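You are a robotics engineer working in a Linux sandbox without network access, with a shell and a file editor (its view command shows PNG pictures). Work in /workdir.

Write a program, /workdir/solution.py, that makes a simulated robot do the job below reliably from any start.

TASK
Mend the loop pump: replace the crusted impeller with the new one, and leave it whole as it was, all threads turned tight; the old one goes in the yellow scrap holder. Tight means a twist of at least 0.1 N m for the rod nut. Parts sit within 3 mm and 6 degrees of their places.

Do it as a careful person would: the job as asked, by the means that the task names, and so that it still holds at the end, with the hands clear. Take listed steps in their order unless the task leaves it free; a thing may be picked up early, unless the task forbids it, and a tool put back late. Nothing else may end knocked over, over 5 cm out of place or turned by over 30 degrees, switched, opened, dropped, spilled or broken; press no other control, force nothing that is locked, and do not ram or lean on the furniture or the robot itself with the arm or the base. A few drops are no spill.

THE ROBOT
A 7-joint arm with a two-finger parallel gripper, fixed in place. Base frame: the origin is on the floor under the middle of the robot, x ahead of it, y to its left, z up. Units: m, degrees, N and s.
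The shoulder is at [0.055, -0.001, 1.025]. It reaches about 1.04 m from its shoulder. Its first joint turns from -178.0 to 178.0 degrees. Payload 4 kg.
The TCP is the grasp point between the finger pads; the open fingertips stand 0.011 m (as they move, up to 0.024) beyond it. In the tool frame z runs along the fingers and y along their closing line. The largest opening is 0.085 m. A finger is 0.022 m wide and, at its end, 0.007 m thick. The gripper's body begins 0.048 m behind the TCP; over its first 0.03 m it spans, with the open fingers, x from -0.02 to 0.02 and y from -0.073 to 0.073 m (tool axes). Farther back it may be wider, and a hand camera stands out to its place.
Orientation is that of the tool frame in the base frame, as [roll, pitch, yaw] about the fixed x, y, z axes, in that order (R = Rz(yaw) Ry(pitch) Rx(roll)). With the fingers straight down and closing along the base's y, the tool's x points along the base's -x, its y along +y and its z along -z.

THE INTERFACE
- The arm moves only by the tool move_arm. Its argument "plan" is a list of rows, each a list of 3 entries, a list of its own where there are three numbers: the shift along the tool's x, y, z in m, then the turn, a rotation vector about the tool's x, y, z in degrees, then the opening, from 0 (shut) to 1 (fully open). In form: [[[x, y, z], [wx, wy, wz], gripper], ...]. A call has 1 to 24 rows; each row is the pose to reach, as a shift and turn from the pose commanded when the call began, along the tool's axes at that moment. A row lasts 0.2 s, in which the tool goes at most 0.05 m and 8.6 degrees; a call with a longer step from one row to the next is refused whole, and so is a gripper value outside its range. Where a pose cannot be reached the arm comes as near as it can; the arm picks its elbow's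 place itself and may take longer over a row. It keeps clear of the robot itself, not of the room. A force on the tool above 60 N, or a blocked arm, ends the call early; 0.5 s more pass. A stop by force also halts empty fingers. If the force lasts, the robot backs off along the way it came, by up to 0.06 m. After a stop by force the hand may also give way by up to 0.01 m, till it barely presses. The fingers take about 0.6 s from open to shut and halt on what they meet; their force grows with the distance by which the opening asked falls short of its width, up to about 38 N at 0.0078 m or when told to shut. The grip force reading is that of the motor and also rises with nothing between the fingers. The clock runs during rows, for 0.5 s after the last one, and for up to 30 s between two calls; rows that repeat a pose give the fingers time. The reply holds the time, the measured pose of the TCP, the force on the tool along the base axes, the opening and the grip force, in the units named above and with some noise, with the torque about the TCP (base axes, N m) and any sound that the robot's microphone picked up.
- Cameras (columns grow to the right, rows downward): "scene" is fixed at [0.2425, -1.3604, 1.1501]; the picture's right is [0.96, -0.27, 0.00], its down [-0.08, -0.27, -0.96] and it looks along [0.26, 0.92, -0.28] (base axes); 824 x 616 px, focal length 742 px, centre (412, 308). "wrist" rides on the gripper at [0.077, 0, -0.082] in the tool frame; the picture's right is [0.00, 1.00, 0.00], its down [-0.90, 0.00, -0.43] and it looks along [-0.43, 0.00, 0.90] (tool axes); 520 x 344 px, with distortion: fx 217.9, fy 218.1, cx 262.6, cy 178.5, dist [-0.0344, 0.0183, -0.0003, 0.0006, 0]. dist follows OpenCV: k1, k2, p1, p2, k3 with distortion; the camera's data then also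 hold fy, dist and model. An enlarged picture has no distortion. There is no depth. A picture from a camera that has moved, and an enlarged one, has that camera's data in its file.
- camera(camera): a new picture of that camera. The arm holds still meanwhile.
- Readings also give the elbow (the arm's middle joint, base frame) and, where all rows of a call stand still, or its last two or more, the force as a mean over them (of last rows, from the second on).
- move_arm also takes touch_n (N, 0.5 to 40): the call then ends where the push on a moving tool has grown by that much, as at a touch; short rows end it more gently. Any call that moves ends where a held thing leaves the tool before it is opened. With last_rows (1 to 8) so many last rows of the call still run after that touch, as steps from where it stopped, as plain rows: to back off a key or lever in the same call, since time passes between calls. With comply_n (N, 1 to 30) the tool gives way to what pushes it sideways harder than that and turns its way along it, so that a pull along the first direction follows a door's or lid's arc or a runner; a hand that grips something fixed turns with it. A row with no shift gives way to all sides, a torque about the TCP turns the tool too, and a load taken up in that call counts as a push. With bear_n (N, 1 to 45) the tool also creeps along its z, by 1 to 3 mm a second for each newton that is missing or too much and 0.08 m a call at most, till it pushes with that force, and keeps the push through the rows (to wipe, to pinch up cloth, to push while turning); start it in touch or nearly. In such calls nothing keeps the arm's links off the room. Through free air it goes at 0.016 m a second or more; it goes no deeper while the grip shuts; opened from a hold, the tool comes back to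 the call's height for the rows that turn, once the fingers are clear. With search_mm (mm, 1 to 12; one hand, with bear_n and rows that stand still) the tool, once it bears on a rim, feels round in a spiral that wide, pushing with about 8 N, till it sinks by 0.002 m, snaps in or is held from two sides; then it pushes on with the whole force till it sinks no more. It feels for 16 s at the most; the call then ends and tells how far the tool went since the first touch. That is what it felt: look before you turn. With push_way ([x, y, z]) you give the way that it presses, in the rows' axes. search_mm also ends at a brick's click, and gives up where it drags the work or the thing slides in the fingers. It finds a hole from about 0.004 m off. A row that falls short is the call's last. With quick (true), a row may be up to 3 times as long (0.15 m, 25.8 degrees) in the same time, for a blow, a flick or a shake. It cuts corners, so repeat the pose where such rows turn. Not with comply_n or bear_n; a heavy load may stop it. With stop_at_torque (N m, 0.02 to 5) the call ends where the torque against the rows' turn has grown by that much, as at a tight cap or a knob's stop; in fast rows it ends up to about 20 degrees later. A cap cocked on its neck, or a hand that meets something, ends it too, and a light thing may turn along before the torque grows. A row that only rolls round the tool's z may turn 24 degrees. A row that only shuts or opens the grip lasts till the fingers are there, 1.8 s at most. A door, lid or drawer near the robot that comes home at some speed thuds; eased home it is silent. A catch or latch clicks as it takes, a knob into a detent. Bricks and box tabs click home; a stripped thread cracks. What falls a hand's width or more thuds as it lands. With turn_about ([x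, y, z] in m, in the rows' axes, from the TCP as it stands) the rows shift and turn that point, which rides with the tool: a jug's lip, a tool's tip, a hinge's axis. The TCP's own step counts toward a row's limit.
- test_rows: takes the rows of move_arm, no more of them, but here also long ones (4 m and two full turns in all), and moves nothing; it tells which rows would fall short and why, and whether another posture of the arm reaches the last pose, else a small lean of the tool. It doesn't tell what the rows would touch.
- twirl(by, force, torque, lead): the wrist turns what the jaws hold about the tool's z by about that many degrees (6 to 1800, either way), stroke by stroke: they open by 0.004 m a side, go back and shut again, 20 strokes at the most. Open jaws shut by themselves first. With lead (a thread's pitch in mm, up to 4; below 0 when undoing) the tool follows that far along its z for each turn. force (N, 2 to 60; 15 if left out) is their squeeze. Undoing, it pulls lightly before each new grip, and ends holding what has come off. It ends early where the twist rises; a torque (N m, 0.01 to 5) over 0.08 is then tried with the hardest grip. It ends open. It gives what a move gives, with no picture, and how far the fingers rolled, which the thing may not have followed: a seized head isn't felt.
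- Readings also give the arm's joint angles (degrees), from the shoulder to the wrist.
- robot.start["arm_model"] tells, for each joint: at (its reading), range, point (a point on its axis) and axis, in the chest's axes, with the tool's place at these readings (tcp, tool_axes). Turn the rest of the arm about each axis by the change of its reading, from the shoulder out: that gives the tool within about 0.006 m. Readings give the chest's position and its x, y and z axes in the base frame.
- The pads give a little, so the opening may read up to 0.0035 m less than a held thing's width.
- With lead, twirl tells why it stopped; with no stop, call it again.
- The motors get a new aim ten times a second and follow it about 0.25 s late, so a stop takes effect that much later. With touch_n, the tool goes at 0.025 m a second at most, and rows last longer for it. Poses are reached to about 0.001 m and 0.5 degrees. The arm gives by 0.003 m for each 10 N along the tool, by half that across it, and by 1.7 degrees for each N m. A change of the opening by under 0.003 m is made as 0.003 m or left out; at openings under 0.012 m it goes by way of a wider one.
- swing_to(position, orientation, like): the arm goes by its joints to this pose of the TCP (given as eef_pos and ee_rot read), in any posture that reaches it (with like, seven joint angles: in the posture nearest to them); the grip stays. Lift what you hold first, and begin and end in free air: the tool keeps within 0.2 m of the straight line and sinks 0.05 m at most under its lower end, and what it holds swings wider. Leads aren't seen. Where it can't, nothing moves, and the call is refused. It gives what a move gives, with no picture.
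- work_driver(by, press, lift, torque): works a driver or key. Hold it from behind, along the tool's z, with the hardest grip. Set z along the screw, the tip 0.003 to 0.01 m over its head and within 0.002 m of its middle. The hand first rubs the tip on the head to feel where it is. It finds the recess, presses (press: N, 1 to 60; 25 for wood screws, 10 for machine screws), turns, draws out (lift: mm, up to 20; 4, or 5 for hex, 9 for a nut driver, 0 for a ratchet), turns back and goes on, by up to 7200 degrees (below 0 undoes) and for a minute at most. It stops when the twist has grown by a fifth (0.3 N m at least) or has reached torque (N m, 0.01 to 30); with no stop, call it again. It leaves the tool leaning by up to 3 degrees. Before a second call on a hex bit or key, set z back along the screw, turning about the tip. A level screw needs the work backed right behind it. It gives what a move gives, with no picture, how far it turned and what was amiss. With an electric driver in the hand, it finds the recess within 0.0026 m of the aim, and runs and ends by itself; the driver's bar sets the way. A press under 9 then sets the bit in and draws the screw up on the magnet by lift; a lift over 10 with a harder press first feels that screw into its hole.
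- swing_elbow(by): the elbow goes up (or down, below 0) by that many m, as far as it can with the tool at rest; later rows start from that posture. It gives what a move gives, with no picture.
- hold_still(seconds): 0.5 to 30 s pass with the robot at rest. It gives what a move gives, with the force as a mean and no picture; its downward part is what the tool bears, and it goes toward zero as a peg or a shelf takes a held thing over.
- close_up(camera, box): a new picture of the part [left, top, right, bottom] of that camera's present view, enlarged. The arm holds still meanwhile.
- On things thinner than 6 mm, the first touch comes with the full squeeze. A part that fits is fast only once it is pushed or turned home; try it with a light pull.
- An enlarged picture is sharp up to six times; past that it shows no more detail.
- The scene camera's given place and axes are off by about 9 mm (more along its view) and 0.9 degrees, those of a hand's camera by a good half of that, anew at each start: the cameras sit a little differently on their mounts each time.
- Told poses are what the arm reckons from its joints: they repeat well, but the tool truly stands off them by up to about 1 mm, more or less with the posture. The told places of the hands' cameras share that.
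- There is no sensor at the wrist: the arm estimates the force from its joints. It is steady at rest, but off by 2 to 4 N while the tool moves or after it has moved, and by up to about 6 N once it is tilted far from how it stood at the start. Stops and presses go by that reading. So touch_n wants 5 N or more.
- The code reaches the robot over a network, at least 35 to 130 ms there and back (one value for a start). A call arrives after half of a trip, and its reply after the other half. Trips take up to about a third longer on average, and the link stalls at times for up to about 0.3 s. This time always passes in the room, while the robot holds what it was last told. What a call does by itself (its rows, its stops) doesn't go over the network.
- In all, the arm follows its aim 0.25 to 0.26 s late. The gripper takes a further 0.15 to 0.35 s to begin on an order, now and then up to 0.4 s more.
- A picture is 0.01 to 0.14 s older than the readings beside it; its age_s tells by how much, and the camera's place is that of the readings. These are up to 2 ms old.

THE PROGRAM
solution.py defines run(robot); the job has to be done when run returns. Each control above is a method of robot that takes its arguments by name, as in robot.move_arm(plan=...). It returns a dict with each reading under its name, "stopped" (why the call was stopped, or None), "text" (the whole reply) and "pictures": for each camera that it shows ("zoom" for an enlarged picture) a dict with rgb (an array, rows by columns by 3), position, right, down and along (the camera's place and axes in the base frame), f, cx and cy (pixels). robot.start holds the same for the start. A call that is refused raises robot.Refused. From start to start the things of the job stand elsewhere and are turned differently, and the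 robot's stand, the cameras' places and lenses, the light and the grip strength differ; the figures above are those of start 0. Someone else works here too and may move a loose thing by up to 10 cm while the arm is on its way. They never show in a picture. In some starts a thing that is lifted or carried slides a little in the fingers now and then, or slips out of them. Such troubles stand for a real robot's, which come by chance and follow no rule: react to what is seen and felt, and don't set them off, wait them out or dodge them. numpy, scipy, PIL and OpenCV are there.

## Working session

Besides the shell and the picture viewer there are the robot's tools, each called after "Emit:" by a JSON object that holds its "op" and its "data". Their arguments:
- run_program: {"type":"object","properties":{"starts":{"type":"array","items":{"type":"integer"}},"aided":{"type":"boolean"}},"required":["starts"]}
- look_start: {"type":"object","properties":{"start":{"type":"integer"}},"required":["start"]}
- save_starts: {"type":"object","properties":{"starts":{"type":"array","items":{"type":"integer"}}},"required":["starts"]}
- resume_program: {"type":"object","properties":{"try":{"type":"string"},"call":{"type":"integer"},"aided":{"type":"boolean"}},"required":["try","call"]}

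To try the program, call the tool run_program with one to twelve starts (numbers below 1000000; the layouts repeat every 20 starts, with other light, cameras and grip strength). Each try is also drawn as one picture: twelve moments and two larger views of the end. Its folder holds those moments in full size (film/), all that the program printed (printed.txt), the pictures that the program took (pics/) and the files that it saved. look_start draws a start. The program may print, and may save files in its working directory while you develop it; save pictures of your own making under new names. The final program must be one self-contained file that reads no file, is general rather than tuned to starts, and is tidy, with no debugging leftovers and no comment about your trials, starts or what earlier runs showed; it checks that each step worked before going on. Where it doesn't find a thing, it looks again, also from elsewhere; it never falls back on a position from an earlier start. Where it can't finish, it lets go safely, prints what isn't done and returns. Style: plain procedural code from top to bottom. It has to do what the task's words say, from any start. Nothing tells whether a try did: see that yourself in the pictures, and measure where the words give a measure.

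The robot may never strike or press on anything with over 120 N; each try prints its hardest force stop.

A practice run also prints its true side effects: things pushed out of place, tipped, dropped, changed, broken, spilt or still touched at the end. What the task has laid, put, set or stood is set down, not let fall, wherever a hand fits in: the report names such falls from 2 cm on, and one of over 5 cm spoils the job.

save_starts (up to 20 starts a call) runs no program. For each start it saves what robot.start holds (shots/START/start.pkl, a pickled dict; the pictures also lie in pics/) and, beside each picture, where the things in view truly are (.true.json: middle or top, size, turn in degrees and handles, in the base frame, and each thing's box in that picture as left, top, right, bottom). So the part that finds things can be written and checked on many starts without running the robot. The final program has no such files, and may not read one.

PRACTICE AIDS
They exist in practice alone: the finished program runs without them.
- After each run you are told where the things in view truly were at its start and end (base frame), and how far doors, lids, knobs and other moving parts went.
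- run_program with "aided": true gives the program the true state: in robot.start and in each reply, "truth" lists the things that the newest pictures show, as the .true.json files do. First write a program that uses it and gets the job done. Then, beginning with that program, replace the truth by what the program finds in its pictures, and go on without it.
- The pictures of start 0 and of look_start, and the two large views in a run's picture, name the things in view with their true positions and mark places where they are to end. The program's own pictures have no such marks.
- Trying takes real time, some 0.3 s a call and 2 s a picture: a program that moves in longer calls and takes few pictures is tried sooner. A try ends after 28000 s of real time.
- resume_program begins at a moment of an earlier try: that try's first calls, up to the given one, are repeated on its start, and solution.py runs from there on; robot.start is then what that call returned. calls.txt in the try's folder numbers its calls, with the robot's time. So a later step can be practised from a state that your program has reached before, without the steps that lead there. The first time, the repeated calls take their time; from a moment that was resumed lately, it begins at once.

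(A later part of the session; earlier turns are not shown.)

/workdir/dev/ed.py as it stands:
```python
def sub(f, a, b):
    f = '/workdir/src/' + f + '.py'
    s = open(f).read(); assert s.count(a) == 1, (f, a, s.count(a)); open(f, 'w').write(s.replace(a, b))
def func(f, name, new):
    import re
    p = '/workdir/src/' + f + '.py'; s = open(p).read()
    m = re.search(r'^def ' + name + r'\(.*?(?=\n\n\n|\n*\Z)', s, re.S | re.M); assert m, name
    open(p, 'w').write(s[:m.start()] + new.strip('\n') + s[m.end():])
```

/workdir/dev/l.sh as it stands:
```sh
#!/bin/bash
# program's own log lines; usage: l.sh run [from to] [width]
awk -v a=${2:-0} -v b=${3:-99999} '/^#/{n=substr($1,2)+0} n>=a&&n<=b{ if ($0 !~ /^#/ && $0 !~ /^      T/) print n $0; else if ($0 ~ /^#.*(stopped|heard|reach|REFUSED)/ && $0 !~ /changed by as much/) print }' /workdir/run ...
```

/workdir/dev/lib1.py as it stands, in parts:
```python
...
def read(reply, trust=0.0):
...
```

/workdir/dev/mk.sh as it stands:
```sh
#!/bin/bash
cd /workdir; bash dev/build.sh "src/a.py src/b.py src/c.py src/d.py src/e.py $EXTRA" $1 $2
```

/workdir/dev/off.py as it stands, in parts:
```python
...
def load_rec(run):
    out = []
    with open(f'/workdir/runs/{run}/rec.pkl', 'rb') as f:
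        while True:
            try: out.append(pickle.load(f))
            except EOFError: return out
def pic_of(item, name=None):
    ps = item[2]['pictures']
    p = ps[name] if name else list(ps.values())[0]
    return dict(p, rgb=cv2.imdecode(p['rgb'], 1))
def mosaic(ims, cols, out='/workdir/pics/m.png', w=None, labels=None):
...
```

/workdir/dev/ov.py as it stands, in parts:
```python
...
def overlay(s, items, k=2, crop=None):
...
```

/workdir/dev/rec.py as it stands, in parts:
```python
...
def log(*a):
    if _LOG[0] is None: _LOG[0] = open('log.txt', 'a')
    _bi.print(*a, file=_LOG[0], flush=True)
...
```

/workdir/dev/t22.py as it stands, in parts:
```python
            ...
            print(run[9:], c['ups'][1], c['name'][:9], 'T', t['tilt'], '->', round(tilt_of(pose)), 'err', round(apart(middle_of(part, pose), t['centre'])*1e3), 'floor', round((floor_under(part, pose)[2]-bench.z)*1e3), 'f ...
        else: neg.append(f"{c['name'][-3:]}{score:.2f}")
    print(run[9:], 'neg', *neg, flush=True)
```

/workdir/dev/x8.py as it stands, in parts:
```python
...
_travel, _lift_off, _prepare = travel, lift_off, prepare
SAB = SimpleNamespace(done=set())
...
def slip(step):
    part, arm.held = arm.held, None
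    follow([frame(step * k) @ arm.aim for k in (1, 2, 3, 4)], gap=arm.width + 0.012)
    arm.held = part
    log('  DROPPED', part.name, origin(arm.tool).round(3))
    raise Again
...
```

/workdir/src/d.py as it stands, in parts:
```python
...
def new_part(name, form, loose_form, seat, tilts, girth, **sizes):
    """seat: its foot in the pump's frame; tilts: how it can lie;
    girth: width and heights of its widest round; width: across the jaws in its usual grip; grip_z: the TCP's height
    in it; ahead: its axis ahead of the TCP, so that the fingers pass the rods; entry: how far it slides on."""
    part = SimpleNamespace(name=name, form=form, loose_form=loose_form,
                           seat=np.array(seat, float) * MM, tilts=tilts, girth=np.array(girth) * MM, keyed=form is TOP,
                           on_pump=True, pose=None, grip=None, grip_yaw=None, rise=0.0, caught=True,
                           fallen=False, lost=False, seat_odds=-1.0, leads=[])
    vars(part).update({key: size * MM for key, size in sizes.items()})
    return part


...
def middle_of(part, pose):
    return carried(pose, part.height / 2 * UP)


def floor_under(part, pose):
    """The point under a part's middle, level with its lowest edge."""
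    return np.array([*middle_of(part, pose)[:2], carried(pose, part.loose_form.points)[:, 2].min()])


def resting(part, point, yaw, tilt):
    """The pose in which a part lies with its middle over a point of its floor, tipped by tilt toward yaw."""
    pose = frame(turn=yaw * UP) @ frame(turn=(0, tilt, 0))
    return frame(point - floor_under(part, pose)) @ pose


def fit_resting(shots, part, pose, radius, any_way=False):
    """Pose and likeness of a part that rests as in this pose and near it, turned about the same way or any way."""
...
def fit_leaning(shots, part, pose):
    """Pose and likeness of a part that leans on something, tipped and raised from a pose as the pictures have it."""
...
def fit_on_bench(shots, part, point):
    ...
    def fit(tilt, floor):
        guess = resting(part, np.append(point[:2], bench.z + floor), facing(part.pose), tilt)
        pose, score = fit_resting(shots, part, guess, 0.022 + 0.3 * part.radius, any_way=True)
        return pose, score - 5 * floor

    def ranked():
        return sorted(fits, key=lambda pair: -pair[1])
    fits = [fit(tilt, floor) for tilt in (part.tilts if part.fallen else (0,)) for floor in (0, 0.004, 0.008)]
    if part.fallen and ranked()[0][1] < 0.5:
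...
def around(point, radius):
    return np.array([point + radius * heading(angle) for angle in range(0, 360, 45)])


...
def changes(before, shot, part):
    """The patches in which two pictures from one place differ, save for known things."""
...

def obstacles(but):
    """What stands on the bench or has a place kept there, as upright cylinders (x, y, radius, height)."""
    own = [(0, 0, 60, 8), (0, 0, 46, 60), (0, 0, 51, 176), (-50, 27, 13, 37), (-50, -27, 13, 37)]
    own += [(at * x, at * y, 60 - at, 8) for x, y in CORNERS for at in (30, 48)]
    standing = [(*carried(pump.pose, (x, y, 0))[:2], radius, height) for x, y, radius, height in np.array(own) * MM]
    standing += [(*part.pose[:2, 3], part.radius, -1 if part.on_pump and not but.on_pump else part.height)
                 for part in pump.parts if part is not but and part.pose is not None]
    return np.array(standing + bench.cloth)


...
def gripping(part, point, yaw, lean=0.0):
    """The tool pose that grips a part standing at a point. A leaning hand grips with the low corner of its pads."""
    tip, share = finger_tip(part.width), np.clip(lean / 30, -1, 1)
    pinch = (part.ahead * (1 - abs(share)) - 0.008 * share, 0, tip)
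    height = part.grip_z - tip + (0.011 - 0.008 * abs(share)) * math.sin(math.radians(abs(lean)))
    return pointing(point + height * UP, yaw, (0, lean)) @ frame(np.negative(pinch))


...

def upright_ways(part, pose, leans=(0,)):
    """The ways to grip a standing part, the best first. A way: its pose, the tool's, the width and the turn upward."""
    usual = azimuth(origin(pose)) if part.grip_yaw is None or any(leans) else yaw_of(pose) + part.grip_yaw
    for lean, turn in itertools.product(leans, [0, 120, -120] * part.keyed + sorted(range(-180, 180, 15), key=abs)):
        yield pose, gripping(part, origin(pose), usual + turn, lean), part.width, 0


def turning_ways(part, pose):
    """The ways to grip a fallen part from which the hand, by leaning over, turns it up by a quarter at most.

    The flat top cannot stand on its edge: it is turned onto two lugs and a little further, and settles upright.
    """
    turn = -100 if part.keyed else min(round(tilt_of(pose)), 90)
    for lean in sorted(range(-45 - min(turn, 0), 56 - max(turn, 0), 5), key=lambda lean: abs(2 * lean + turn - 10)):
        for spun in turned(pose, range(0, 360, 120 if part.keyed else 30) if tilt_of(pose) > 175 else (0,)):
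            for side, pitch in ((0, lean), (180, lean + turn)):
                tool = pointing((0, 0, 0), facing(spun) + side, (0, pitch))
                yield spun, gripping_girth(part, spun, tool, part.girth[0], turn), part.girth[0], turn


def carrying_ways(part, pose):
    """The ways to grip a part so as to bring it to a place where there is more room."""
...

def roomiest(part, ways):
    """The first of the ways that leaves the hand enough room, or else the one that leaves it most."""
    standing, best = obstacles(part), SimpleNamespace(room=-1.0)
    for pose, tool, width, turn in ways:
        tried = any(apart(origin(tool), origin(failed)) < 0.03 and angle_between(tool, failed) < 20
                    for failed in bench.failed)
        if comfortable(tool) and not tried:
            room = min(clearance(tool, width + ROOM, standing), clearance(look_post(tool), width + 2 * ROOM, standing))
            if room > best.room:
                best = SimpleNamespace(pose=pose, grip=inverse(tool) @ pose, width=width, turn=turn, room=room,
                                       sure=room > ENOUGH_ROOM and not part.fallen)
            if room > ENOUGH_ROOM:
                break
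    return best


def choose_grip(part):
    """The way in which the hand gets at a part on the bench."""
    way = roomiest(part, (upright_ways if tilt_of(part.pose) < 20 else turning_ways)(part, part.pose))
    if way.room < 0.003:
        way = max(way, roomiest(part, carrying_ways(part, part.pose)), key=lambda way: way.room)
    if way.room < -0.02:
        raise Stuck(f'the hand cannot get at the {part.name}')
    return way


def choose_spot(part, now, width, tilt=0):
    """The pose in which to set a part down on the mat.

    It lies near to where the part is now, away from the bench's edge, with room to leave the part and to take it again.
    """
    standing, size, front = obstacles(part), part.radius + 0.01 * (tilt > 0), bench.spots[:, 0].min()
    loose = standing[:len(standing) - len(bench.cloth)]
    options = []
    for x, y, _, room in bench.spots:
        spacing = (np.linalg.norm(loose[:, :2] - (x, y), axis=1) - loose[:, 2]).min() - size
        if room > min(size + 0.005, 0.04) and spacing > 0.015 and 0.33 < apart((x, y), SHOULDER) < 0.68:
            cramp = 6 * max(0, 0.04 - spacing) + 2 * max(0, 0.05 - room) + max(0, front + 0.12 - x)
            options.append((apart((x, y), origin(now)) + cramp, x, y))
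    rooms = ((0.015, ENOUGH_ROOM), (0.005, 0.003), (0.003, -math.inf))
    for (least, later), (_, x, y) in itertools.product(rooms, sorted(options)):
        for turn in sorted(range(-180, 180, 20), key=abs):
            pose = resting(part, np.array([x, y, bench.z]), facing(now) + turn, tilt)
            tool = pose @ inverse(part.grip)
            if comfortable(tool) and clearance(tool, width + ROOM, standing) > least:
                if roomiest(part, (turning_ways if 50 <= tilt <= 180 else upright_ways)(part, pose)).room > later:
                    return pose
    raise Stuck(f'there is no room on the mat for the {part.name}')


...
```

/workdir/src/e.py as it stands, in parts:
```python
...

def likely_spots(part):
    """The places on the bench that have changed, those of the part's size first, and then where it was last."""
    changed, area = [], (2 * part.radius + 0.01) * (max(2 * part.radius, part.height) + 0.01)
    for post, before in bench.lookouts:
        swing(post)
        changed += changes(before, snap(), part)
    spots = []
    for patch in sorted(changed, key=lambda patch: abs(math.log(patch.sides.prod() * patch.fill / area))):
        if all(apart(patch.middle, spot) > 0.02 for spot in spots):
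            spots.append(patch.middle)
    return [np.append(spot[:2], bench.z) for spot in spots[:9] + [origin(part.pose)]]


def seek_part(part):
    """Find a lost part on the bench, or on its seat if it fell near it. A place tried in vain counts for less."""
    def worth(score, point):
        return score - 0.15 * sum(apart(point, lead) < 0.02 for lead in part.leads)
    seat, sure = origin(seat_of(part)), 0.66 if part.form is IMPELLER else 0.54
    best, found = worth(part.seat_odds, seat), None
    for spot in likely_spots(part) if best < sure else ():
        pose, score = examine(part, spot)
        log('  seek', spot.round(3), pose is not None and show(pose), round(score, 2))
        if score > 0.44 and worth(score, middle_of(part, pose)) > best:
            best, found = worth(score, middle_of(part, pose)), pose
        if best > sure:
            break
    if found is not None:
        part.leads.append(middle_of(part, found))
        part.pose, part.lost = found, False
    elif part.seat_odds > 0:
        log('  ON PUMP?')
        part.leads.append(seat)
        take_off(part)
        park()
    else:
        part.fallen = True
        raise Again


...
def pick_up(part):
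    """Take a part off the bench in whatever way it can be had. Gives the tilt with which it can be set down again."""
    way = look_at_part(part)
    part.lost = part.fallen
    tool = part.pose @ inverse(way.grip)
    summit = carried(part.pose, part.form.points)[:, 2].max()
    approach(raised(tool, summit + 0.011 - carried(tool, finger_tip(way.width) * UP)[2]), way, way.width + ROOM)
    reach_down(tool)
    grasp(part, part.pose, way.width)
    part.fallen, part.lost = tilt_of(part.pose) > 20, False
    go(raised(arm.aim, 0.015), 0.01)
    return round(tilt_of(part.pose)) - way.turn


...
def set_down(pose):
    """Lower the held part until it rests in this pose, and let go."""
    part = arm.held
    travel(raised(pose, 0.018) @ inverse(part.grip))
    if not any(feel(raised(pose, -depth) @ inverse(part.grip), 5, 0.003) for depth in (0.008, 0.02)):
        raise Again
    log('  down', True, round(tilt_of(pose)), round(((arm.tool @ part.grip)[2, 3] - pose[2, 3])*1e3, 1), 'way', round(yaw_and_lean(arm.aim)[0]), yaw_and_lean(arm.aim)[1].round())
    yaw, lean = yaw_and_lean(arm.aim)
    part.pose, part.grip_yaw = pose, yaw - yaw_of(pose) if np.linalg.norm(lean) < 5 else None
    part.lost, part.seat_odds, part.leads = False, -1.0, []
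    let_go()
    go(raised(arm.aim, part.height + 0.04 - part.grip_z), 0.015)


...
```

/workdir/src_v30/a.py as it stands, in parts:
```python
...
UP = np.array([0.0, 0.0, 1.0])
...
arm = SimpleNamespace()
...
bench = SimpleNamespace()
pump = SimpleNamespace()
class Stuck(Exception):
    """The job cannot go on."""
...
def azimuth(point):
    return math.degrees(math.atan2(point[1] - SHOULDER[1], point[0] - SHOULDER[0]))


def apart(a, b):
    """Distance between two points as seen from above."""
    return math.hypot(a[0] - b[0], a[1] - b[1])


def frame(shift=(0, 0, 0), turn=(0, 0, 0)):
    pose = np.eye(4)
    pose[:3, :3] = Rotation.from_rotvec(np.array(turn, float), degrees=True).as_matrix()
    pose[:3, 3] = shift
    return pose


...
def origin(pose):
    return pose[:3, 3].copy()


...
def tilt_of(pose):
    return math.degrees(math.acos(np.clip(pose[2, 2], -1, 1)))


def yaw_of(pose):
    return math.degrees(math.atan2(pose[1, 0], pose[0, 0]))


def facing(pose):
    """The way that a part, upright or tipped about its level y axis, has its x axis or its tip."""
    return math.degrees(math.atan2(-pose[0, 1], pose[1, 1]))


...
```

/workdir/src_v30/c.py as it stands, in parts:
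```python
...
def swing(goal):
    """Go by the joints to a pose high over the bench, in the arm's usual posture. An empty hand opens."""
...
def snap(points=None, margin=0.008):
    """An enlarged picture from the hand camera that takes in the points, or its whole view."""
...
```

View /workdir/pics/m.png

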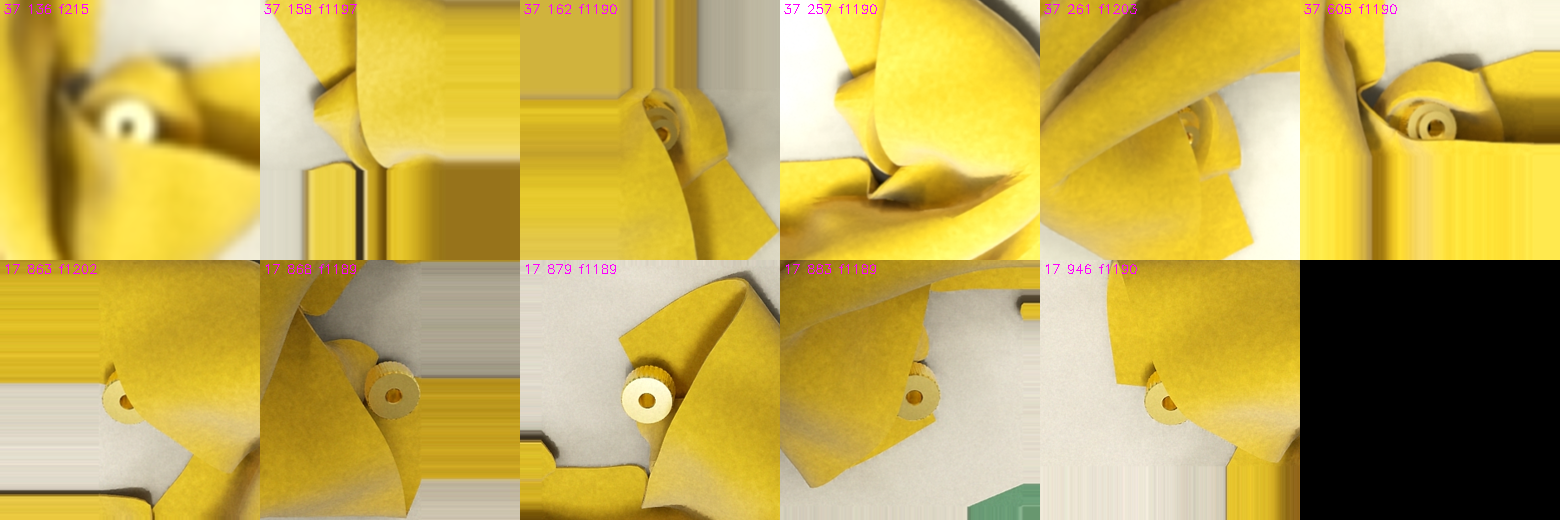

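```bash
cd /workdir/dev; cat > p.py <<'E'
from ed import *
sub('d', "fallen=False, lost=False, seat_odds=-1.0, leads=[])", "fallen=False, lost=False, seat_odds=-1.0, leads=[], blanks=[])")
func('d', 'upright_ways', '''
def upright_ways(part, pose, leans=(0,)):
    """The ways to grip a standing part, the best first. A way: its pose, the tool's, the width and the turn upward."""
    usual = azimuth(origin(pose)) - yaw_of(pose) if part.grip_yaw is None or any(leans) else part.grip_yaw
    for lean, turn in itertools.product(leans, [0, 120, -120] * part.keyed + sorted(range(-180, 180, 15), key=abs)):
        yield pose, pose @ gripping(part, np.zeros(3), usual + turn, lean), part.width, 0
''')
sub('d', "    turn = -100 if part.keyed else min(round(tilt_of(pose)), 90)\n", "    turn = -100 if part.keyed and tilt_of(pose) > 90 else min(round(tilt_of(pose)), 90)\n")
sub('d', '''def obstacles(but):
    """What stands on the bench or has a place kept there, as upright cylinders (x, y, radius, height)."""
''', '''def obstacles(but, cloth=True):
    """What stands on the bench or has a place kept there, as upright cylinders (x, y, radius, height)."""
''')
sub('d', "    return np.array(standing + bench.cloth)\n", "    return np.array(standing + bench.cloth * cloth)\n")
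sub('d', '''def roomiest(part, ways):
    """The first of the ways that leaves the hand enough room, or else the one that leaves it most."""
    standing, best = obstacles(part), SimpleNamespace(room=-1.0)
''', '''def roomiest(part, ways, cloth=True):
    """The first of the ways that leaves the hand enough room, or else the one that leaves it most."""
    standing, best = obstacles(part, cloth), SimpleNamespace(room=-1.0)
''')
func('d', 'choose_grip', '''
def choose_grip(part):
    """The way in which the hand gets at a part on the bench, brushing the cloth if there is no other."""
    for cloth in (True, False):
        way = roomiest(part, (upright_ways if tilt_of(part.pose) < 20 else turning_ways)(part, part.pose), cloth)
        if way.room < 0.003:
            way = max(way, roomiest(part, carrying_ways(part, part.pose), cloth), key=lambda way: way.room)
        if way.room > -0.02:
            return way
    raise Stuck(f'the hand cannot get at the {part.name}')
''')
sub('d', "    loose = standing[:len(standing) - len(bench.cloth)]\n    options = []\n", "    loose, options = obstacles(part, cloth=False), []\n")
func('e', 'likely_spots', '''
def likely_spots(part):
    """Where to look for a lost part: the patches that have changed, those of its size first, then all over the large
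    ones, and where it was last. Spots where nothing was seen before have to wait."""
    changed, area = [], (2 * part.radius + 0.01) * (max(2 * part.radius, part.height) + 0.01)
    for post, before in bench.lookouts:
        swing(post)
        changed += changes(before, snap(), part)
    changed.sort(key=lambda patch: abs(math.log(patch.sides.prod() * patch.fill / area)))
    points = [patch.middle for patch in changed]
    for radius, patch in itertools.product((0.035, 0.07), changed):
        points += list(around(patch.middle, radius)) if patch.sides.max() / 2 > radius + part.radius else []
    spots = []
    for point in points:
        if all(apart(point, spot) > 0.02 for spot in spots):
            spots.append(point)
    spots.sort(key=lambda spot: sum(apart(spot, other) < 0.015 for other in part.blanks))
    return [np.append(spot[:2], bench.z) for spot in spots[:9] + [origin(part.pose)]]
''')
sub('e', '''        if score > 0.44 and worth(score, middle_of(part, pose)) > best:
''', '''        if score < 0.44:
            part.blanks.append(spot)
        elif worth(score, middle_of(part, pose)) > best:
''')
sub('e', "    part.lost, part.seat_odds, part.leads = False, -1.0, []\n", "    part.lost, part.seat_odds, part.leads, part.blanks = False, -1.0, [], []\n")
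sub('e', "    return round(tilt_of(part.pose)) - way.turn\n", "    return round(tilt_of(part.pose)) - way.turn if part.fallen else 0\n")
E
python3 p.py; cat t22_a.txt; cat multi.sh; cat build.sh; sed -n 1,200p harness*.py 2>/dev/null | head -120
```

```text
1 67 new impel T 0 -> 0 err 2 floor 4 face 0 0.83 (old 0.81) 5s
1 283 rod nut T 0 -> 0 err 2 floor 0 face 0 0.68 (old 0.67) 4s
1 306 rod nut T 180 -> 180 err 2 floor 0 face 0 0.61 (old 0.6) 4s
#!/bin/bash
# usage: EXTRA=... multi.sh try:call try:call ...   (calls must be moves)
cd /workdir; bash dev/mk.sh > /dev/null
python3 - "$@" <<'PY'
import sys; sys.path.insert(0, '/workdir/dev')
from off import *
table = {}
for a in sys.argv[1:]:
    run, n = a.split(':'); r = load_rec(run)[int(n)]
    table[(r[2]['clock'])] = (f'/workdir/runs/{run}/rec.pkl', int(n)); print(a, r[0], r[2]['clock'])
open('/workdir/solution.py', 'a').write(f'''
_run2 = run
def run(robot):
    global REPLAY
    table = {table!r}
    REPLAY = table[min(table, key=lambda c: abs(c - robot.start['clock']))]
    _run2(robot)
''')
PY
python3 -m py_compile solution.py; date
#!/bin/bash
# usage: build.sh "file1 file2" [replay_try upto]
cd /workdir
cat $1 dev/rec.py > solution.py
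if [ -n "$2" ]; then echo "REPLAY = ('/workdir/runs/$2/rec.pkl', $3)" >> solution.py; else echo "REPLAY = ()" >> solution.py; fi
python3 -m py_compile solution.py && date
```

```bash
cd /workdir; cat dev/rec.py | head -80; bash dev/multi.sh 030_start56:381 030_start37:127; sed -n 380,384p runs/030_start56/calls.txt | cut -c1-150
```

```text
# ---------------------------------------------------------------- development harness
import pickle as _pk, os as _os, time as _time, traceback as _tb, builtins as _bi
_LOG = [None]
def log(*a):
    if _LOG[0] is None: _LOG[0] = open('log.txt', 'a')
    _bi.print(*a, file=_LOG[0], flush=True)
def show(p): return (origin(p)*1e3).round(2), round(yaw_of(p), 1), round(tilt_of(p), 1)
np.set_printoptions(suppress=True)
def _pack(r):
    r = dict(r)
    r['pictures'] = {k: dict(p, rgb=cv2.imencode('.png', p['rgb'])[1]) for k, p in r.get('pictures', {}).items()}
    return r
def _unpack(r):
    r = dict(r)
    r['pictures'] = {k: dict(p, rgb=cv2.imdecode(p['rgb'], 1)) for k, p in r['pictures'].items()}
    return r
def load_rec(path):
    out = []
    with open(path, 'rb') as f:
        while True:
            try: out.append(_pk.load(f))
            except EOFError: return out
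_STD = ('clock','eef_pos','ee_rot','force','moment','finger_gap','grasp_force','joint angles','elbow','chest position','chest axes',"joints allow a turn about the tool's z of",'mean force','stops so far')
class Break(BaseException): pass
class Rec:
    def __init__(self, robot, replay=None, upto=0):
        self.robot, self.Refused, self.n = robot, robot.Refused, 0
        self.old = load_rec(replay)[:upto+1] if replay else []
        self.f = open('rec.pkl', 'wb')
        first = self.old[0] if self.old else ('start', {}, _pack(robot.start))
        _pk.dump(first, self.f)
        self.start = _unpack(first[2])
    def __getattr__(self, name):
        def call(**kw):
            if self.n + 1 == len(self.old) and 'after' in globals() and not self.__dict__.get('broke'):
                self.broke = True; raise Break()
            self.n += 1
            if self.n < len(self.old):
                item = self.old[self.n]
                if item[0] != name: raise RuntimeError(f'replay differs at {self.n}: {item[0]} / {name}')
            else:
                try: item = (name, kw, _pack(getattr(self.robot, name)(**kw)))
                except self.Refused as e: item = (name, kw, str(e))
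            _pk.dump(item, self.f); self.f.flush()
            if isinstance(item[2], str):
                log(f'#{self.n} {name} REFUSED', item[2]); raise self.Refused(item[2])
            r = _unpack(item[2])
            opts = {k: v for k, v in kw.items() if k not in ('plan', 'like')}
            if name in ('camera', 'close_up'):
                log(f'#{self.n} {name}', opts)
                for t in r.get('truth', []):
                    if 'tilt' in t and t['name'] not in ('leaflet',):
                        key = (t['name'], tuple(t['centre']), t['yaw'], t['tilt'])
                        if key not in self.__dict__.setdefault('told', set()):
                            self.told.add(key); log('      T', t['name'], t['centre'], 'yaw', t['yaw'], 'tilt', t['tilt'], t['foot_top_z'])
            elif 'eef_pos' in r:
                extra = [l for l in r['text'].split('\n') if l.split(':')[0] not in _STD]
                log(f"#{self.n} {name[:5]} t{r['clock']}", *r['eef_pos'], '|', *r['ee_rot'], 'F', *r['force'], 'Mz', r['moment'][2], 'g', r['finger_gap'], r['grasp_force'], 'j7', r['joint angles'][6], opts or '', extra or '')
            else: log(f'#{self.n} {name}', r['text'])
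            return r
        return call
_run = run
def run(robot):
    t = _time.process_time()
    try:
        try: _run(Rec(robot, *REPLAY))
        except Break: log('--- after'); after()
    except Exception:
        log(_tb.format_exc())
    log('cpu', _time.process_time() - t)
030_start56:381 move_arm 699.2
030_start37:127 move_arm 219.1
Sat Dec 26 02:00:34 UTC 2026
380 697.6 s move_arm
381 699.2 s move_arm
382 700.0 s move_arm
383 701.4 s move_arm
384 704.1 s swing_to
```

Emit:
{"op": "resume_program", "data": {"try": "030_start56", "call": 381}}

```text
start 56: the program ran to its end; ended at 1829 s after 504 calls; force stops 0; side effects: none; picture: runs/031_start56/film.png
truly, at the start (base frame, m): loop pump middle [0.485, -0.451, 0.823], turned -37.0 degrees; new impeller middle [0.605, -0.702, 0.754], turned -115.0 degrees; pump cover middle [0.487, -0.449, 0.811], turned -37.0 degrees; reservoir tube middle [0.487, -0.449, 0.856], turned -37.0 degrees; reservoir top middle [0.493, -0.441, 0.897], turned -37.0 degrees; rod nut middle [0.511, -0.417, 0.907], turned -37.0 degrees; rod nut middle [0.447, -0.444, 0.907], turned -37.0 degrees; rod nut middle [0.502, -0.486, 0.907], turned -37.0 degrees; yellow scrap holder top [0.735, -0.18, 0.744], turned -90.0 degrees; drip towel middle [0.52, -0.127, 0.76], its own corners [[0.461, -0.099, 0.741], [0.494, -0.213, 0.741], [0.563, -0.22, 0.741], [0.616, -0.012, 0.742]], 29% lying open
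truly, at the end (base frame, m): loop pump middle [0.485, -0.452, 0.823], turned -37.0 degrees; pump cover middle [0.487, -0.45, 0.811], turned -36.0 degrees; reservoir tube middle [0.486, -0.45, 0.856], turned -164.0 degrees; reservoir top middle [0.492, -0.442, 0.897], turned -37.0 degrees; rod nut middle [0.511, -0.418, 0.907], turned -28.0 degrees; rod nut middle [0.447, -0.445, 0.907], turned -53.0 degrees; rod nut middle [0.502, -0.486, 0.907], turned -97.0 degrees; crusted impeller middle [0.736, -0.182, 0.754], turned -86.0 degrees; blue spares tray middle [0.614, -0.726, 0.746], turned -115.0 degrees; drip towel middle [0.52, -0.127, 0.76], its own corners [[0.461, -0.099, 0.741], [0.494, -0.213, 0.741], [0.563, -0.22, 0.741], [0.616, -0.012, 0.742]], 29% lying open
The new impeller is in, the pump is whole and tight, and the old impeller is in the scrap holder.
```

```bash
cd /workdir; bash dev/l.sh 031_start56 382 470 150; cat dev/t22_a.txt
```

```text
382STEP install ['reservoir tube']
401 seek [0.484 -0.361 0.74 ] ([483.94, -333.61, 764. ]), -80.6, 51.0) 0.55
407 part reservoir tube 51 turn 0 way 99 [-0. -20.] 10.2 0.056 ([485.15, -331.19, 764. ]), -82.2, 51.0) 0.51
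416 down True 51 1.8 way 98 [0. -20.]
433 part reservoir tube 90 turn 0 way 98 [0. 0.] 22.4 0.056 ([467.1 , -348.93, 768.22]), 98.3, 90.0) 0.7
#439 move_ t819.0 0.4621 -0.3109 0.9695 | 179.7 0.0 98.3 F 1.3 1.5 -2.5 Mz 0.06 g 0.0 5.9 j7 127.6 ['heard: thud', 'stopped in row 5: the held thing l
439 AGAIN True
441STEP install ['reservoir tube']
460 seek [0.497 -0.275 0.74 ] ([500.02, -310.34, 768.22]), 96.4, 90.0) 0.53
468 seek [0.441 -0.428 0.74 ] ([459.14, -435.51, 754.11]), 60.1, 25.0) 0.37
1 67 new impel T 0 -> 0 err 2 floor 4 face 0 0.83 (old 0.81) 5s
1 283 rod nut T 0 -> 0 err 2 floor 0 face 0 0.68 (old 0.67) 4s
1 306 rod nut T 180 -> 180 err 2 floor 0 face 0 0.61 (old 0.6) 4s
1 neg ube0.32 ube0.27 ube0.36 ube0.31 ube0.35 ube0.23 ube0.25 ube0.40 ube0.27 ube0.30 ube0.22 ube0.51 ube0.29 ube0.28 ube0.29 ube0.32
11 68 new impel T 0 -> 0 err 1 floor 4 face 0 0.83 (old 0.82) 5s
11 229 rod nut T 0 -> 0 err 1 floor 0 face 0 0.69 (old 0.68) 4s
11 432 reservoir T 0 -> 0 err 1 floor 0 face 0 0.61 (old 0.6) 3s
11 504 crusted i T 90 -> 90 err 0 floor 0 face 174 0.73 (old 0.19) 4s
11 568 crusted i T 90 -> 90 err 0 floor 0 face 174 0.72 (old -0.11) 4s
11 619 crusted i T 90 -> 90 err 0 floor 0 face 174 0.72 (old 0.19) 4s
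11 neg ube0.27 ube0.36 ube0.30 ube0.19 ube0.21 ube0.36 ube0.28 ler0.36 ler0.43 ler0.44 ler0.38 ler0.30 ler0.28 ler0.43
4 222 rod nut T 0 -> 0 err 1 floor 0 face 0 0.60 (old 0.59) 3s
4 255 rod nut T 0 -> 0 err 1 floor 0 face 0 0.60 (old 0.59) 3s
4 285 rod nut T 0 -> 0 err 1 floor 0 face 0 0.68 (old 0.15) 3s
4 neg nut0.49 nut0.22 nut0.27 nut0.45
8 77 new impel T 0 -> 0 err 2 floor 4 face 0 0.80 (old 0.78) 4s
8 294 rod nut T 90 -> 90 err 2 floor 0 face -91 0.65 (old 0.58) 3s
8 neg
```

Emit:
{"op": "resume_program", "data": {"try": "030_start37", "call": 127}}

```text
start 37: the program ran to its end; ended at 2018 s after 627 calls; force stops 0; side effects: none; picture: runs/032_start37/film.png
truly, at the start (base frame, m): loop pump middle [0.368, -0.515, 0.823], turned -40.0 degrees; new impeller middle [0.464, -0.701, 0.754], turned -116.0 degrees; pump cover middle [0.369, -0.513, 0.811], turned -40.0 degrees; reservoir tube middle [0.369, -0.513, 0.856], turned -40.0 degrees; reservoir top middle [0.376, -0.505, 0.897], turned -40.0 degrees; rod nut middle [0.395, -0.482, 0.907], turned -40.0 degrees; rod nut middle [0.33, -0.506, 0.907], turned -40.0 degrees; rod nut middle [0.383, -0.55, 0.907], turned -40.0 degrees; yellow scrap holder top [0.635, -0.18, 0.744], turned -90.0 degrees; drip towel middle [0.42, -0.127, 0.76], its own corners [[0.361, -0.099, 0.741], [0.394, -0.213, 0.741], [0.463, -0.221, 0.741], [0.516, -0.012, 0.742]], 29% lying open
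truly, at the end (base frame, m): loop pump middle [0.368, -0.515, 0.823], turned -40.0 degrees; new impeller middle [0.589, -0.42, 0.75], turned -119.0 degrees; pump cover middle [0.37, -0.513, 0.811], turned -40.0 degrees; reservoir tube middle [0.37, -0.513, 0.856], turned -40.0 degrees; reservoir top middle [0.376, -0.505, 0.897], turned -40.0 degrees; rod nut middle [0.389, -0.137, 0.753], turned 84.0 degrees; rod nut middle [0.33, -0.505, 0.907], turned -40.0 degrees; rod nut middle [0.383, -0.55, 0.907], turned -40.0 degrees; yellow scrap holder top [0.635, -0.18, 0.744], turned -90.0 degrees; drip towel middle [0.417, -0.109, 0.758], its own corners [[0.36, -0.075, 0.741], [0.365, -0.2, 0.741], [0.454, -0.22, 0.741], [0.525, -0.008, 0.742]], 31% lying open
Stopped: eight tries at it came to nothing. Not done: take off the rod nut; take off the rod nut; take off the rod nut; take off the reservoir top; take off the reservoir tube; take off the pump cover; take off the crusted impeller; fit the new impeller; fit the pump cover; fit the reservoir tube; fit the reservoir top; run down the rod nut; run down the rod nut; run down the rod nut; tighten the rod nut; tighten the rod nut; tighten the rod nut; look the pump over in its place
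```

```bash
cd /workdir; bash dev/l.sh 032_start37 128 9999 100 | grep -v VIA | awk '/seek/{x=$3; gsub(/\[/,"",x); d=sqrt((x-0.389)^2+($4+0.137)^2); if (d<0.05 || $NF>0.33) print $0, "d="d; next} {print}' | head -50; bash dev/l.sh 031_start56 468 560 150
```

```text
128STEP remove ['rod nut']
216 AGAIN False
218STEP remove ['rod nut']
260 seek [0.38 -0.125 0.741] ([401.31, -143.5 , 745.86]), 149.3, 25.0) 0.21 d=0.015
305 AGAIN False
307STEP remove ['rod nut']
393 AGAIN False
395STEP remove ['rod nut']
422 seek [0.405 -0.163 0.741] ([393.06, -156.85, 744.55]), -64.5, 12.0) 0.24 d=0.0305287
482 AGAIN False
484STEP remove ['rod nut']
550 seek [0.43 -0.138 0.741] ([431.75, -151.45, 754.68]), 147.5, 57.0) 0.2 d=0.0410122
558 seek [0.406 -0.127 0.741] ([397.21, -133.55, 747.04]), -134.7, 38.0) 0.22 d=0.0197231
565 seek [0.371 -0.162 0.741] ([384.53, -156.92, 746.68]), -15.7, 57.0) 0.26 d=0.0308058
573 AGAIN False
575STEP remove ['rod nut']
662 AGAIN False
664STEP remove ['rod nut']
683 seek [0.404 -0.101 0.741] ([401.38, -86.7 , 746.68]), -177.0, 57.0) 0.25 d=0.039
690 seek [0.379 -0.09 0.741] ([388.53, -92.69, 747.04]), 153.6, 38.0) 0.25 d=0.0480521
697 seek [0.355 -0.101 0.741] ([352.83, -84.9 , 751.79]), -3.8, 77.0) 0.23 d=0.0495177
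705 seek [0.344 -0.125 0.741] ([348.59, -121.98, 745.86]), 109.5, 25.0) 0.14 d=0.0465725
712 seek [0.355 -0.15 0.741] ([339.02, -167.35, 751.79]), -63.6, 77.0) 0.15 d=0.0364005
751 AGAIN False
753GAVE UP Stuck: Traceback (most recent call last):
753 File "solution.py", line 1617, in run
753 persist(*step)
753 ~~~~~~~^^^^^^^
753 File "solution.py", line 1589, in persist
753 raise Stuck('eight tries at it came to nothing')
753<run_path>.Stuck: eight tries at it came to nothing
753
754cpu 797.7206
468 seek [0.441 -0.428 0.74 ] ([459.14, -435.51, 754.11]), 60.1, 25.0) 0.37
476 seek [0.355 -0.367 0.74 ] ([343.41, -369.12, 767.39]), 89.1, 64.0) 0.18
484 seek [0.586 -0.221 0.74 ] ([580.84, -186.42, 748.12]), -145.0, 12.0) 0.13
491 seek [0.604 -0.406 0.74 ] ([604.64, -421.53, 764. ]), 100.1, 51.0) 0.22
499 seek [0.6 -0.676 0.74 ] ([615.1 , -637.83, 754.11]), -71.0, 25.0) 0.29
507 seek [0.587 -0.692 0.74 ] ([632.12, -728.73, 775.61]), 156.1, 82.7) 0.28
514 seek [0.45 -0.509 0.74 ] ([444.46, -458.61, 767.39]), -41.4, 64.0) 0.49
521 seek [0.609 -0.339 0.74 ] ([622.95, -349.97, 767.39]), 95.7, 64.0) 0.19
529 seek [0.468 -0.349 0.74 ] ([487.95, -325.18, 772.22]), -90.5, 90.0) 0.22
535 part reservoir tube 90 turn 0 way 96 [-0. -0.] 12.1 0.056 ([499.67, -310.03, 768.22]), 96.3, 90.0) 0.67
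545 down True 90 0.1 way -144 [-0. -0.]
```

```bash
cd /workdir/dev; cat > p.py <<'E'
from ed import *
sub('d', '''        return sorted(fits, key=lambda pair: -pair[1])
''', '''        least = 0.044 + min(part.radius, part.height / 2)
        return sorted(((pose, score * (apart(middle_of(part, pose), origin(pump.pose)) > least)) for pose, score in fits),
                      key=lambda pair: -pair[1])
''')
E
python3 p.py
python3 - <<'E'
s = open('t22.py').read()
s = s.replace("""        else: neg.append(f"{c['name'][-3:]}{score:.2f}")""", """        else:
            neg.append(f"{c['name'][-3:]}{score:.2f}")
            if score > 0.4:
                print('   FP', run, c['ups'], c['name'], round(score, 2), 'tilt', round(tilt_of(pose)), 'from pump', round(apart(middle_of(part, pose), origin(pump.pose))*1e3), flush=True)
                cv2.imwrite(f"/workdir/pics/fp_{run}_{c['ups'][1]}.png", np.hstack([overlay(s, [(part.loose_form, pose)], 1) for s in shots])[..., ::-1])""")
open('t22.py', 'w').write(s)
E
rm -f ../pics/fp_*; (python3 t22.py 0 019 > t22_a.txt 2>&1 & python3 t22.py 1 019 > t22_b.txt 2>&1; wait) & sleep 1; python3 off.py 032_start37 3 520 257 260 554 558 562 565; sleep 560; cat t22_a.txt t22_b.txt | grep -v " T "
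```

```text
1 neg ube0.26 ube0.27 ube0.36 ube0.31 ube0.35 ube0.23 ube0.25 ube0.00 ube0.27 ube0.30 ube0.22 ube0.00 ube0.29 ube0.28 ube0.19 ube0.32
   FP 019_start11 [492, 496] crusted impeller 0.43 tilt 157 from pump 144
   FP 019_start11 [511, 515] crusted impeller 0.44 tilt 155 from pump 139
   FP 019_start11 [575, 579] crusted impeller 0.43 tilt 142 from pump 146
11 neg ube0.27 ube0.36 ube0.30 ube0.19 ube0.21 ube0.36 ube0.28 ler0.36 ler0.43 ler0.44 ler0.38 ler0.30 ler0.28 ler0.43
   FP 019_start4 [192, 196] rod nut 0.49 tilt 5 from pump 131
   FP 019_start4 [233, 237] rod nut 0.45 tilt 38 from pump 127
4 neg nut0.49 nut0.22 nut0.27 nut0.45
8 neg
10 neg nut0.20 nut0.24 nut0.22 nut0.22 nut0.23
   FP 019_start2 [595, 599] crusted impeller 0.43 tilt 155 from pump 132
2 neg ube0.28 ube0.31 ube0.00 ube0.31 ube0.22 ube0.25 ube0.19 ube0.35 ver0.36 ver0.27 ver0.00 ver0.32 ver0.35 ver0.30 ler0.35 ler0.43 ler0.28 ler0.26 ler0.28
   FP 019_start6 [324, 328] reservoir tube 0.45 tilt 1 from pump 150Traceback (most recent call last):
  File "/workdir/dev/off.py", line 25, in <module>
    mosaic([pic_of(rec[n])['rgb'] for n in ns], int(sys.argv[2]), w=int(sys.argv[3]), labels=ns)
            ~~~~~~^^^^^^^^
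  File "/workdir/dev/off.py", line 10, in pic_of
    p = ps[name] if name else list(ps.values())[0]
                              ~~~~~~~~~~~~~~~~~^^^
IndexError: list index out of range
```

```bash
cd /workdir/dev; python3 - <<'E'
from off import *
import glob
ims = [cv2.imread(f)[..., ::-1] for f in sorted(glob.glob('/workdir/pics/fp_*'))]
names = [f[22:-4] for f in sorted(glob.glob('/workdir/pics/fp_*'))]
keep = [i for i, n in enumerate(names) if not n.endswith(('515', '579'))]
rec = load_rec('032_start37'); ups = [n for n in range(len(rec)) if rec[n][0] == 'close_up']
ims = [ims[i] for i in keep]; names = [names[i] for i in keep]
for n in (260, 558, 565):
    k = ups.index(n); ims.append(np.hstack([pic_of(rec[m])['rgb'] for m in ups[k-1:k+1]])); names.append(n)
mosaic(ims, 2, w=800, labels=names)
E
```

```text
(no output)
```

View /workdir/pics/m.png

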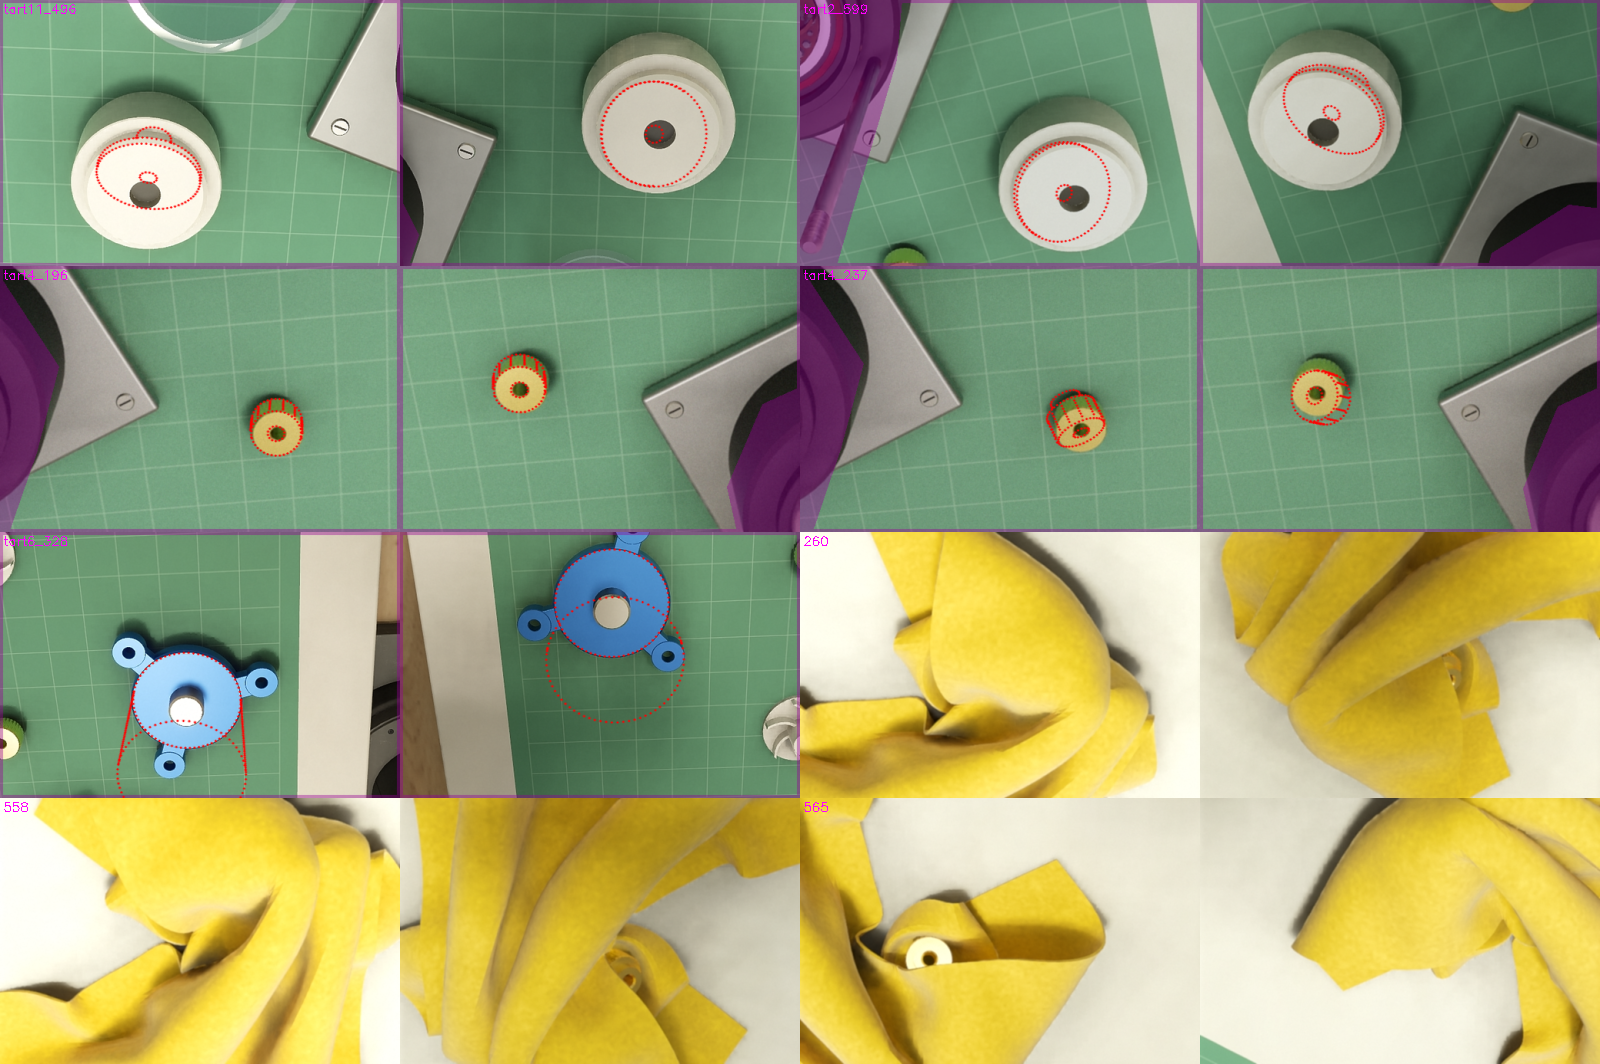

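```bash
cd /workdir/dev; pkill -f t22.py; grep " T " t22_b.txt | cut -c1-90; cat > p.py <<'E'
from ed import *
func('d', 'fit_on_bench', '''
def fit_on_bench(shots, part, point):
    """The best of the ways in which a part can lie near a point: on the bench, on a tray or plate, or leaning."""
    fits = []

    def consider(pose, score):
        floor = floor_under(part, pose)
        outside_pump = apart(floor, origin(pump.pose)) > 0.044 + min(part.radius, part.height / 2)
        fits.append((pose, score * outside_pump - 5 * abs(floor[2] - bench.z)))
        fits.sort(key=lambda fit: -fit[1])

    def try_tilts(tilts, floors):
        for tilt, floor in itertools.product(tilts, floors):
            guess = resting(part, np.append(point[:2], bench.z + floor), facing(part.pose), tilt)
            consider(*fit_resting(shots, part, guess, 0.022 + 0.3 * part.radius, any_way=True))
    try_tilts(part.tilts if part.fallen else (0,), (0, 0.004, 0.008))
    if part.fallen and fits[0][1] < 0.5:
        try_tilts(() if part.keyed else range(12, max(part.tilts) - 6, 13), (0.002,))
        for pose, _ in fits[:3]:
            consider(*fit_leaning(shots, part, pose))
    return fits[0]
''')
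E
python3 p.py; cat x8.py > x9.py; cat >> x9.py <<'E'
P_LIFT, P_OFF, P_BACK, P_ON = 0.1, 0.12, 0.15, 0.2
_park = park
def park(tilt=0):
    part = arm.held
    if part is pump.nuts[0] and 'towel' not in SAB.done and bench.cloth:
        SAB.done.add('towel')
        cloth = np.array([(x, y, bench.z) for x, y, _, _ in bench.cloth])
        near = sorted(cloth, key=lambda c: apart(c, origin(pump.pose)))[SAB.rng.randrange(min(6, len(cloth)))]
        way = (near - origin(pump.pose)) * (1, 1, 0); way /= np.linalg.norm(way)
        _travel(frame(near - 0.055 * way + 0.075 * UP - origin(arm.aim)) @ arm.aim)
        slip(0.008 * way)
    _park(tilt)
E
cd ..; EXTRA=dev/x9.py bash dev/mk.sh
```

```text
10 72 new impel T 0 -> 0 err 1 floor 4 face 0 0.81 (old 0.79) 6s
10 169 rod nut T 0 -> 0 err 1 floor 0 face 0 0.65 (old 0.64) 5s
10 372 rod nut T 0 -> 0 err 1 floor 0 face 0 0.75 (old -0.09) 5s
10 551 rod nut T 0 -> 0 err 2 floor 0 face 0 0.63 (old 0.06) 5s
2 283 reservoir T 5 -> 0 err 9 floor 0 face 44 0.69 (old 0.67) 12s
2 306 reservoir T 5 -> 0 err 9 floor 0 face 45 0.66 (old 0.65) 12s
2 456 reservoir T 0 -> 0 err 1 floor 0 face 0 0.56 (old 0.55) 5s
2 666 crusted i T 0 -> 0 err 1 floor 0 face 0 0.77 (old 0.77) 5s
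2 705 new impel T 138 -> 138 err 0 floor 0 face -28 0.82 (old 0.56) 5s
2 736 new impel T 138 -> 138 err 0 floor 0 face -28 0.81 (old 0.55) 5s
6 68 new impel T 0 -> 0 err 1 floor 4 face 0 0.83 (old 0.83) 5s
6 411 reservoir T 0 -> 0 err 1 floor 0 face 0 0.61 (old 0.6) 4s
6 509 crusted i T 139 -> 138 err 1 floor 0 face 42 0.79 (old 0.51) 4s
6 552 crusted i T 139 -> 138 err 1 floor 0 face 41 0.79 (old 0.77) 5s
6 592 crusted i T 138 -> 138 err 1 floor 0 face -91 0.75 (old 0.39) 4s
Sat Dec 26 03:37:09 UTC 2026
```

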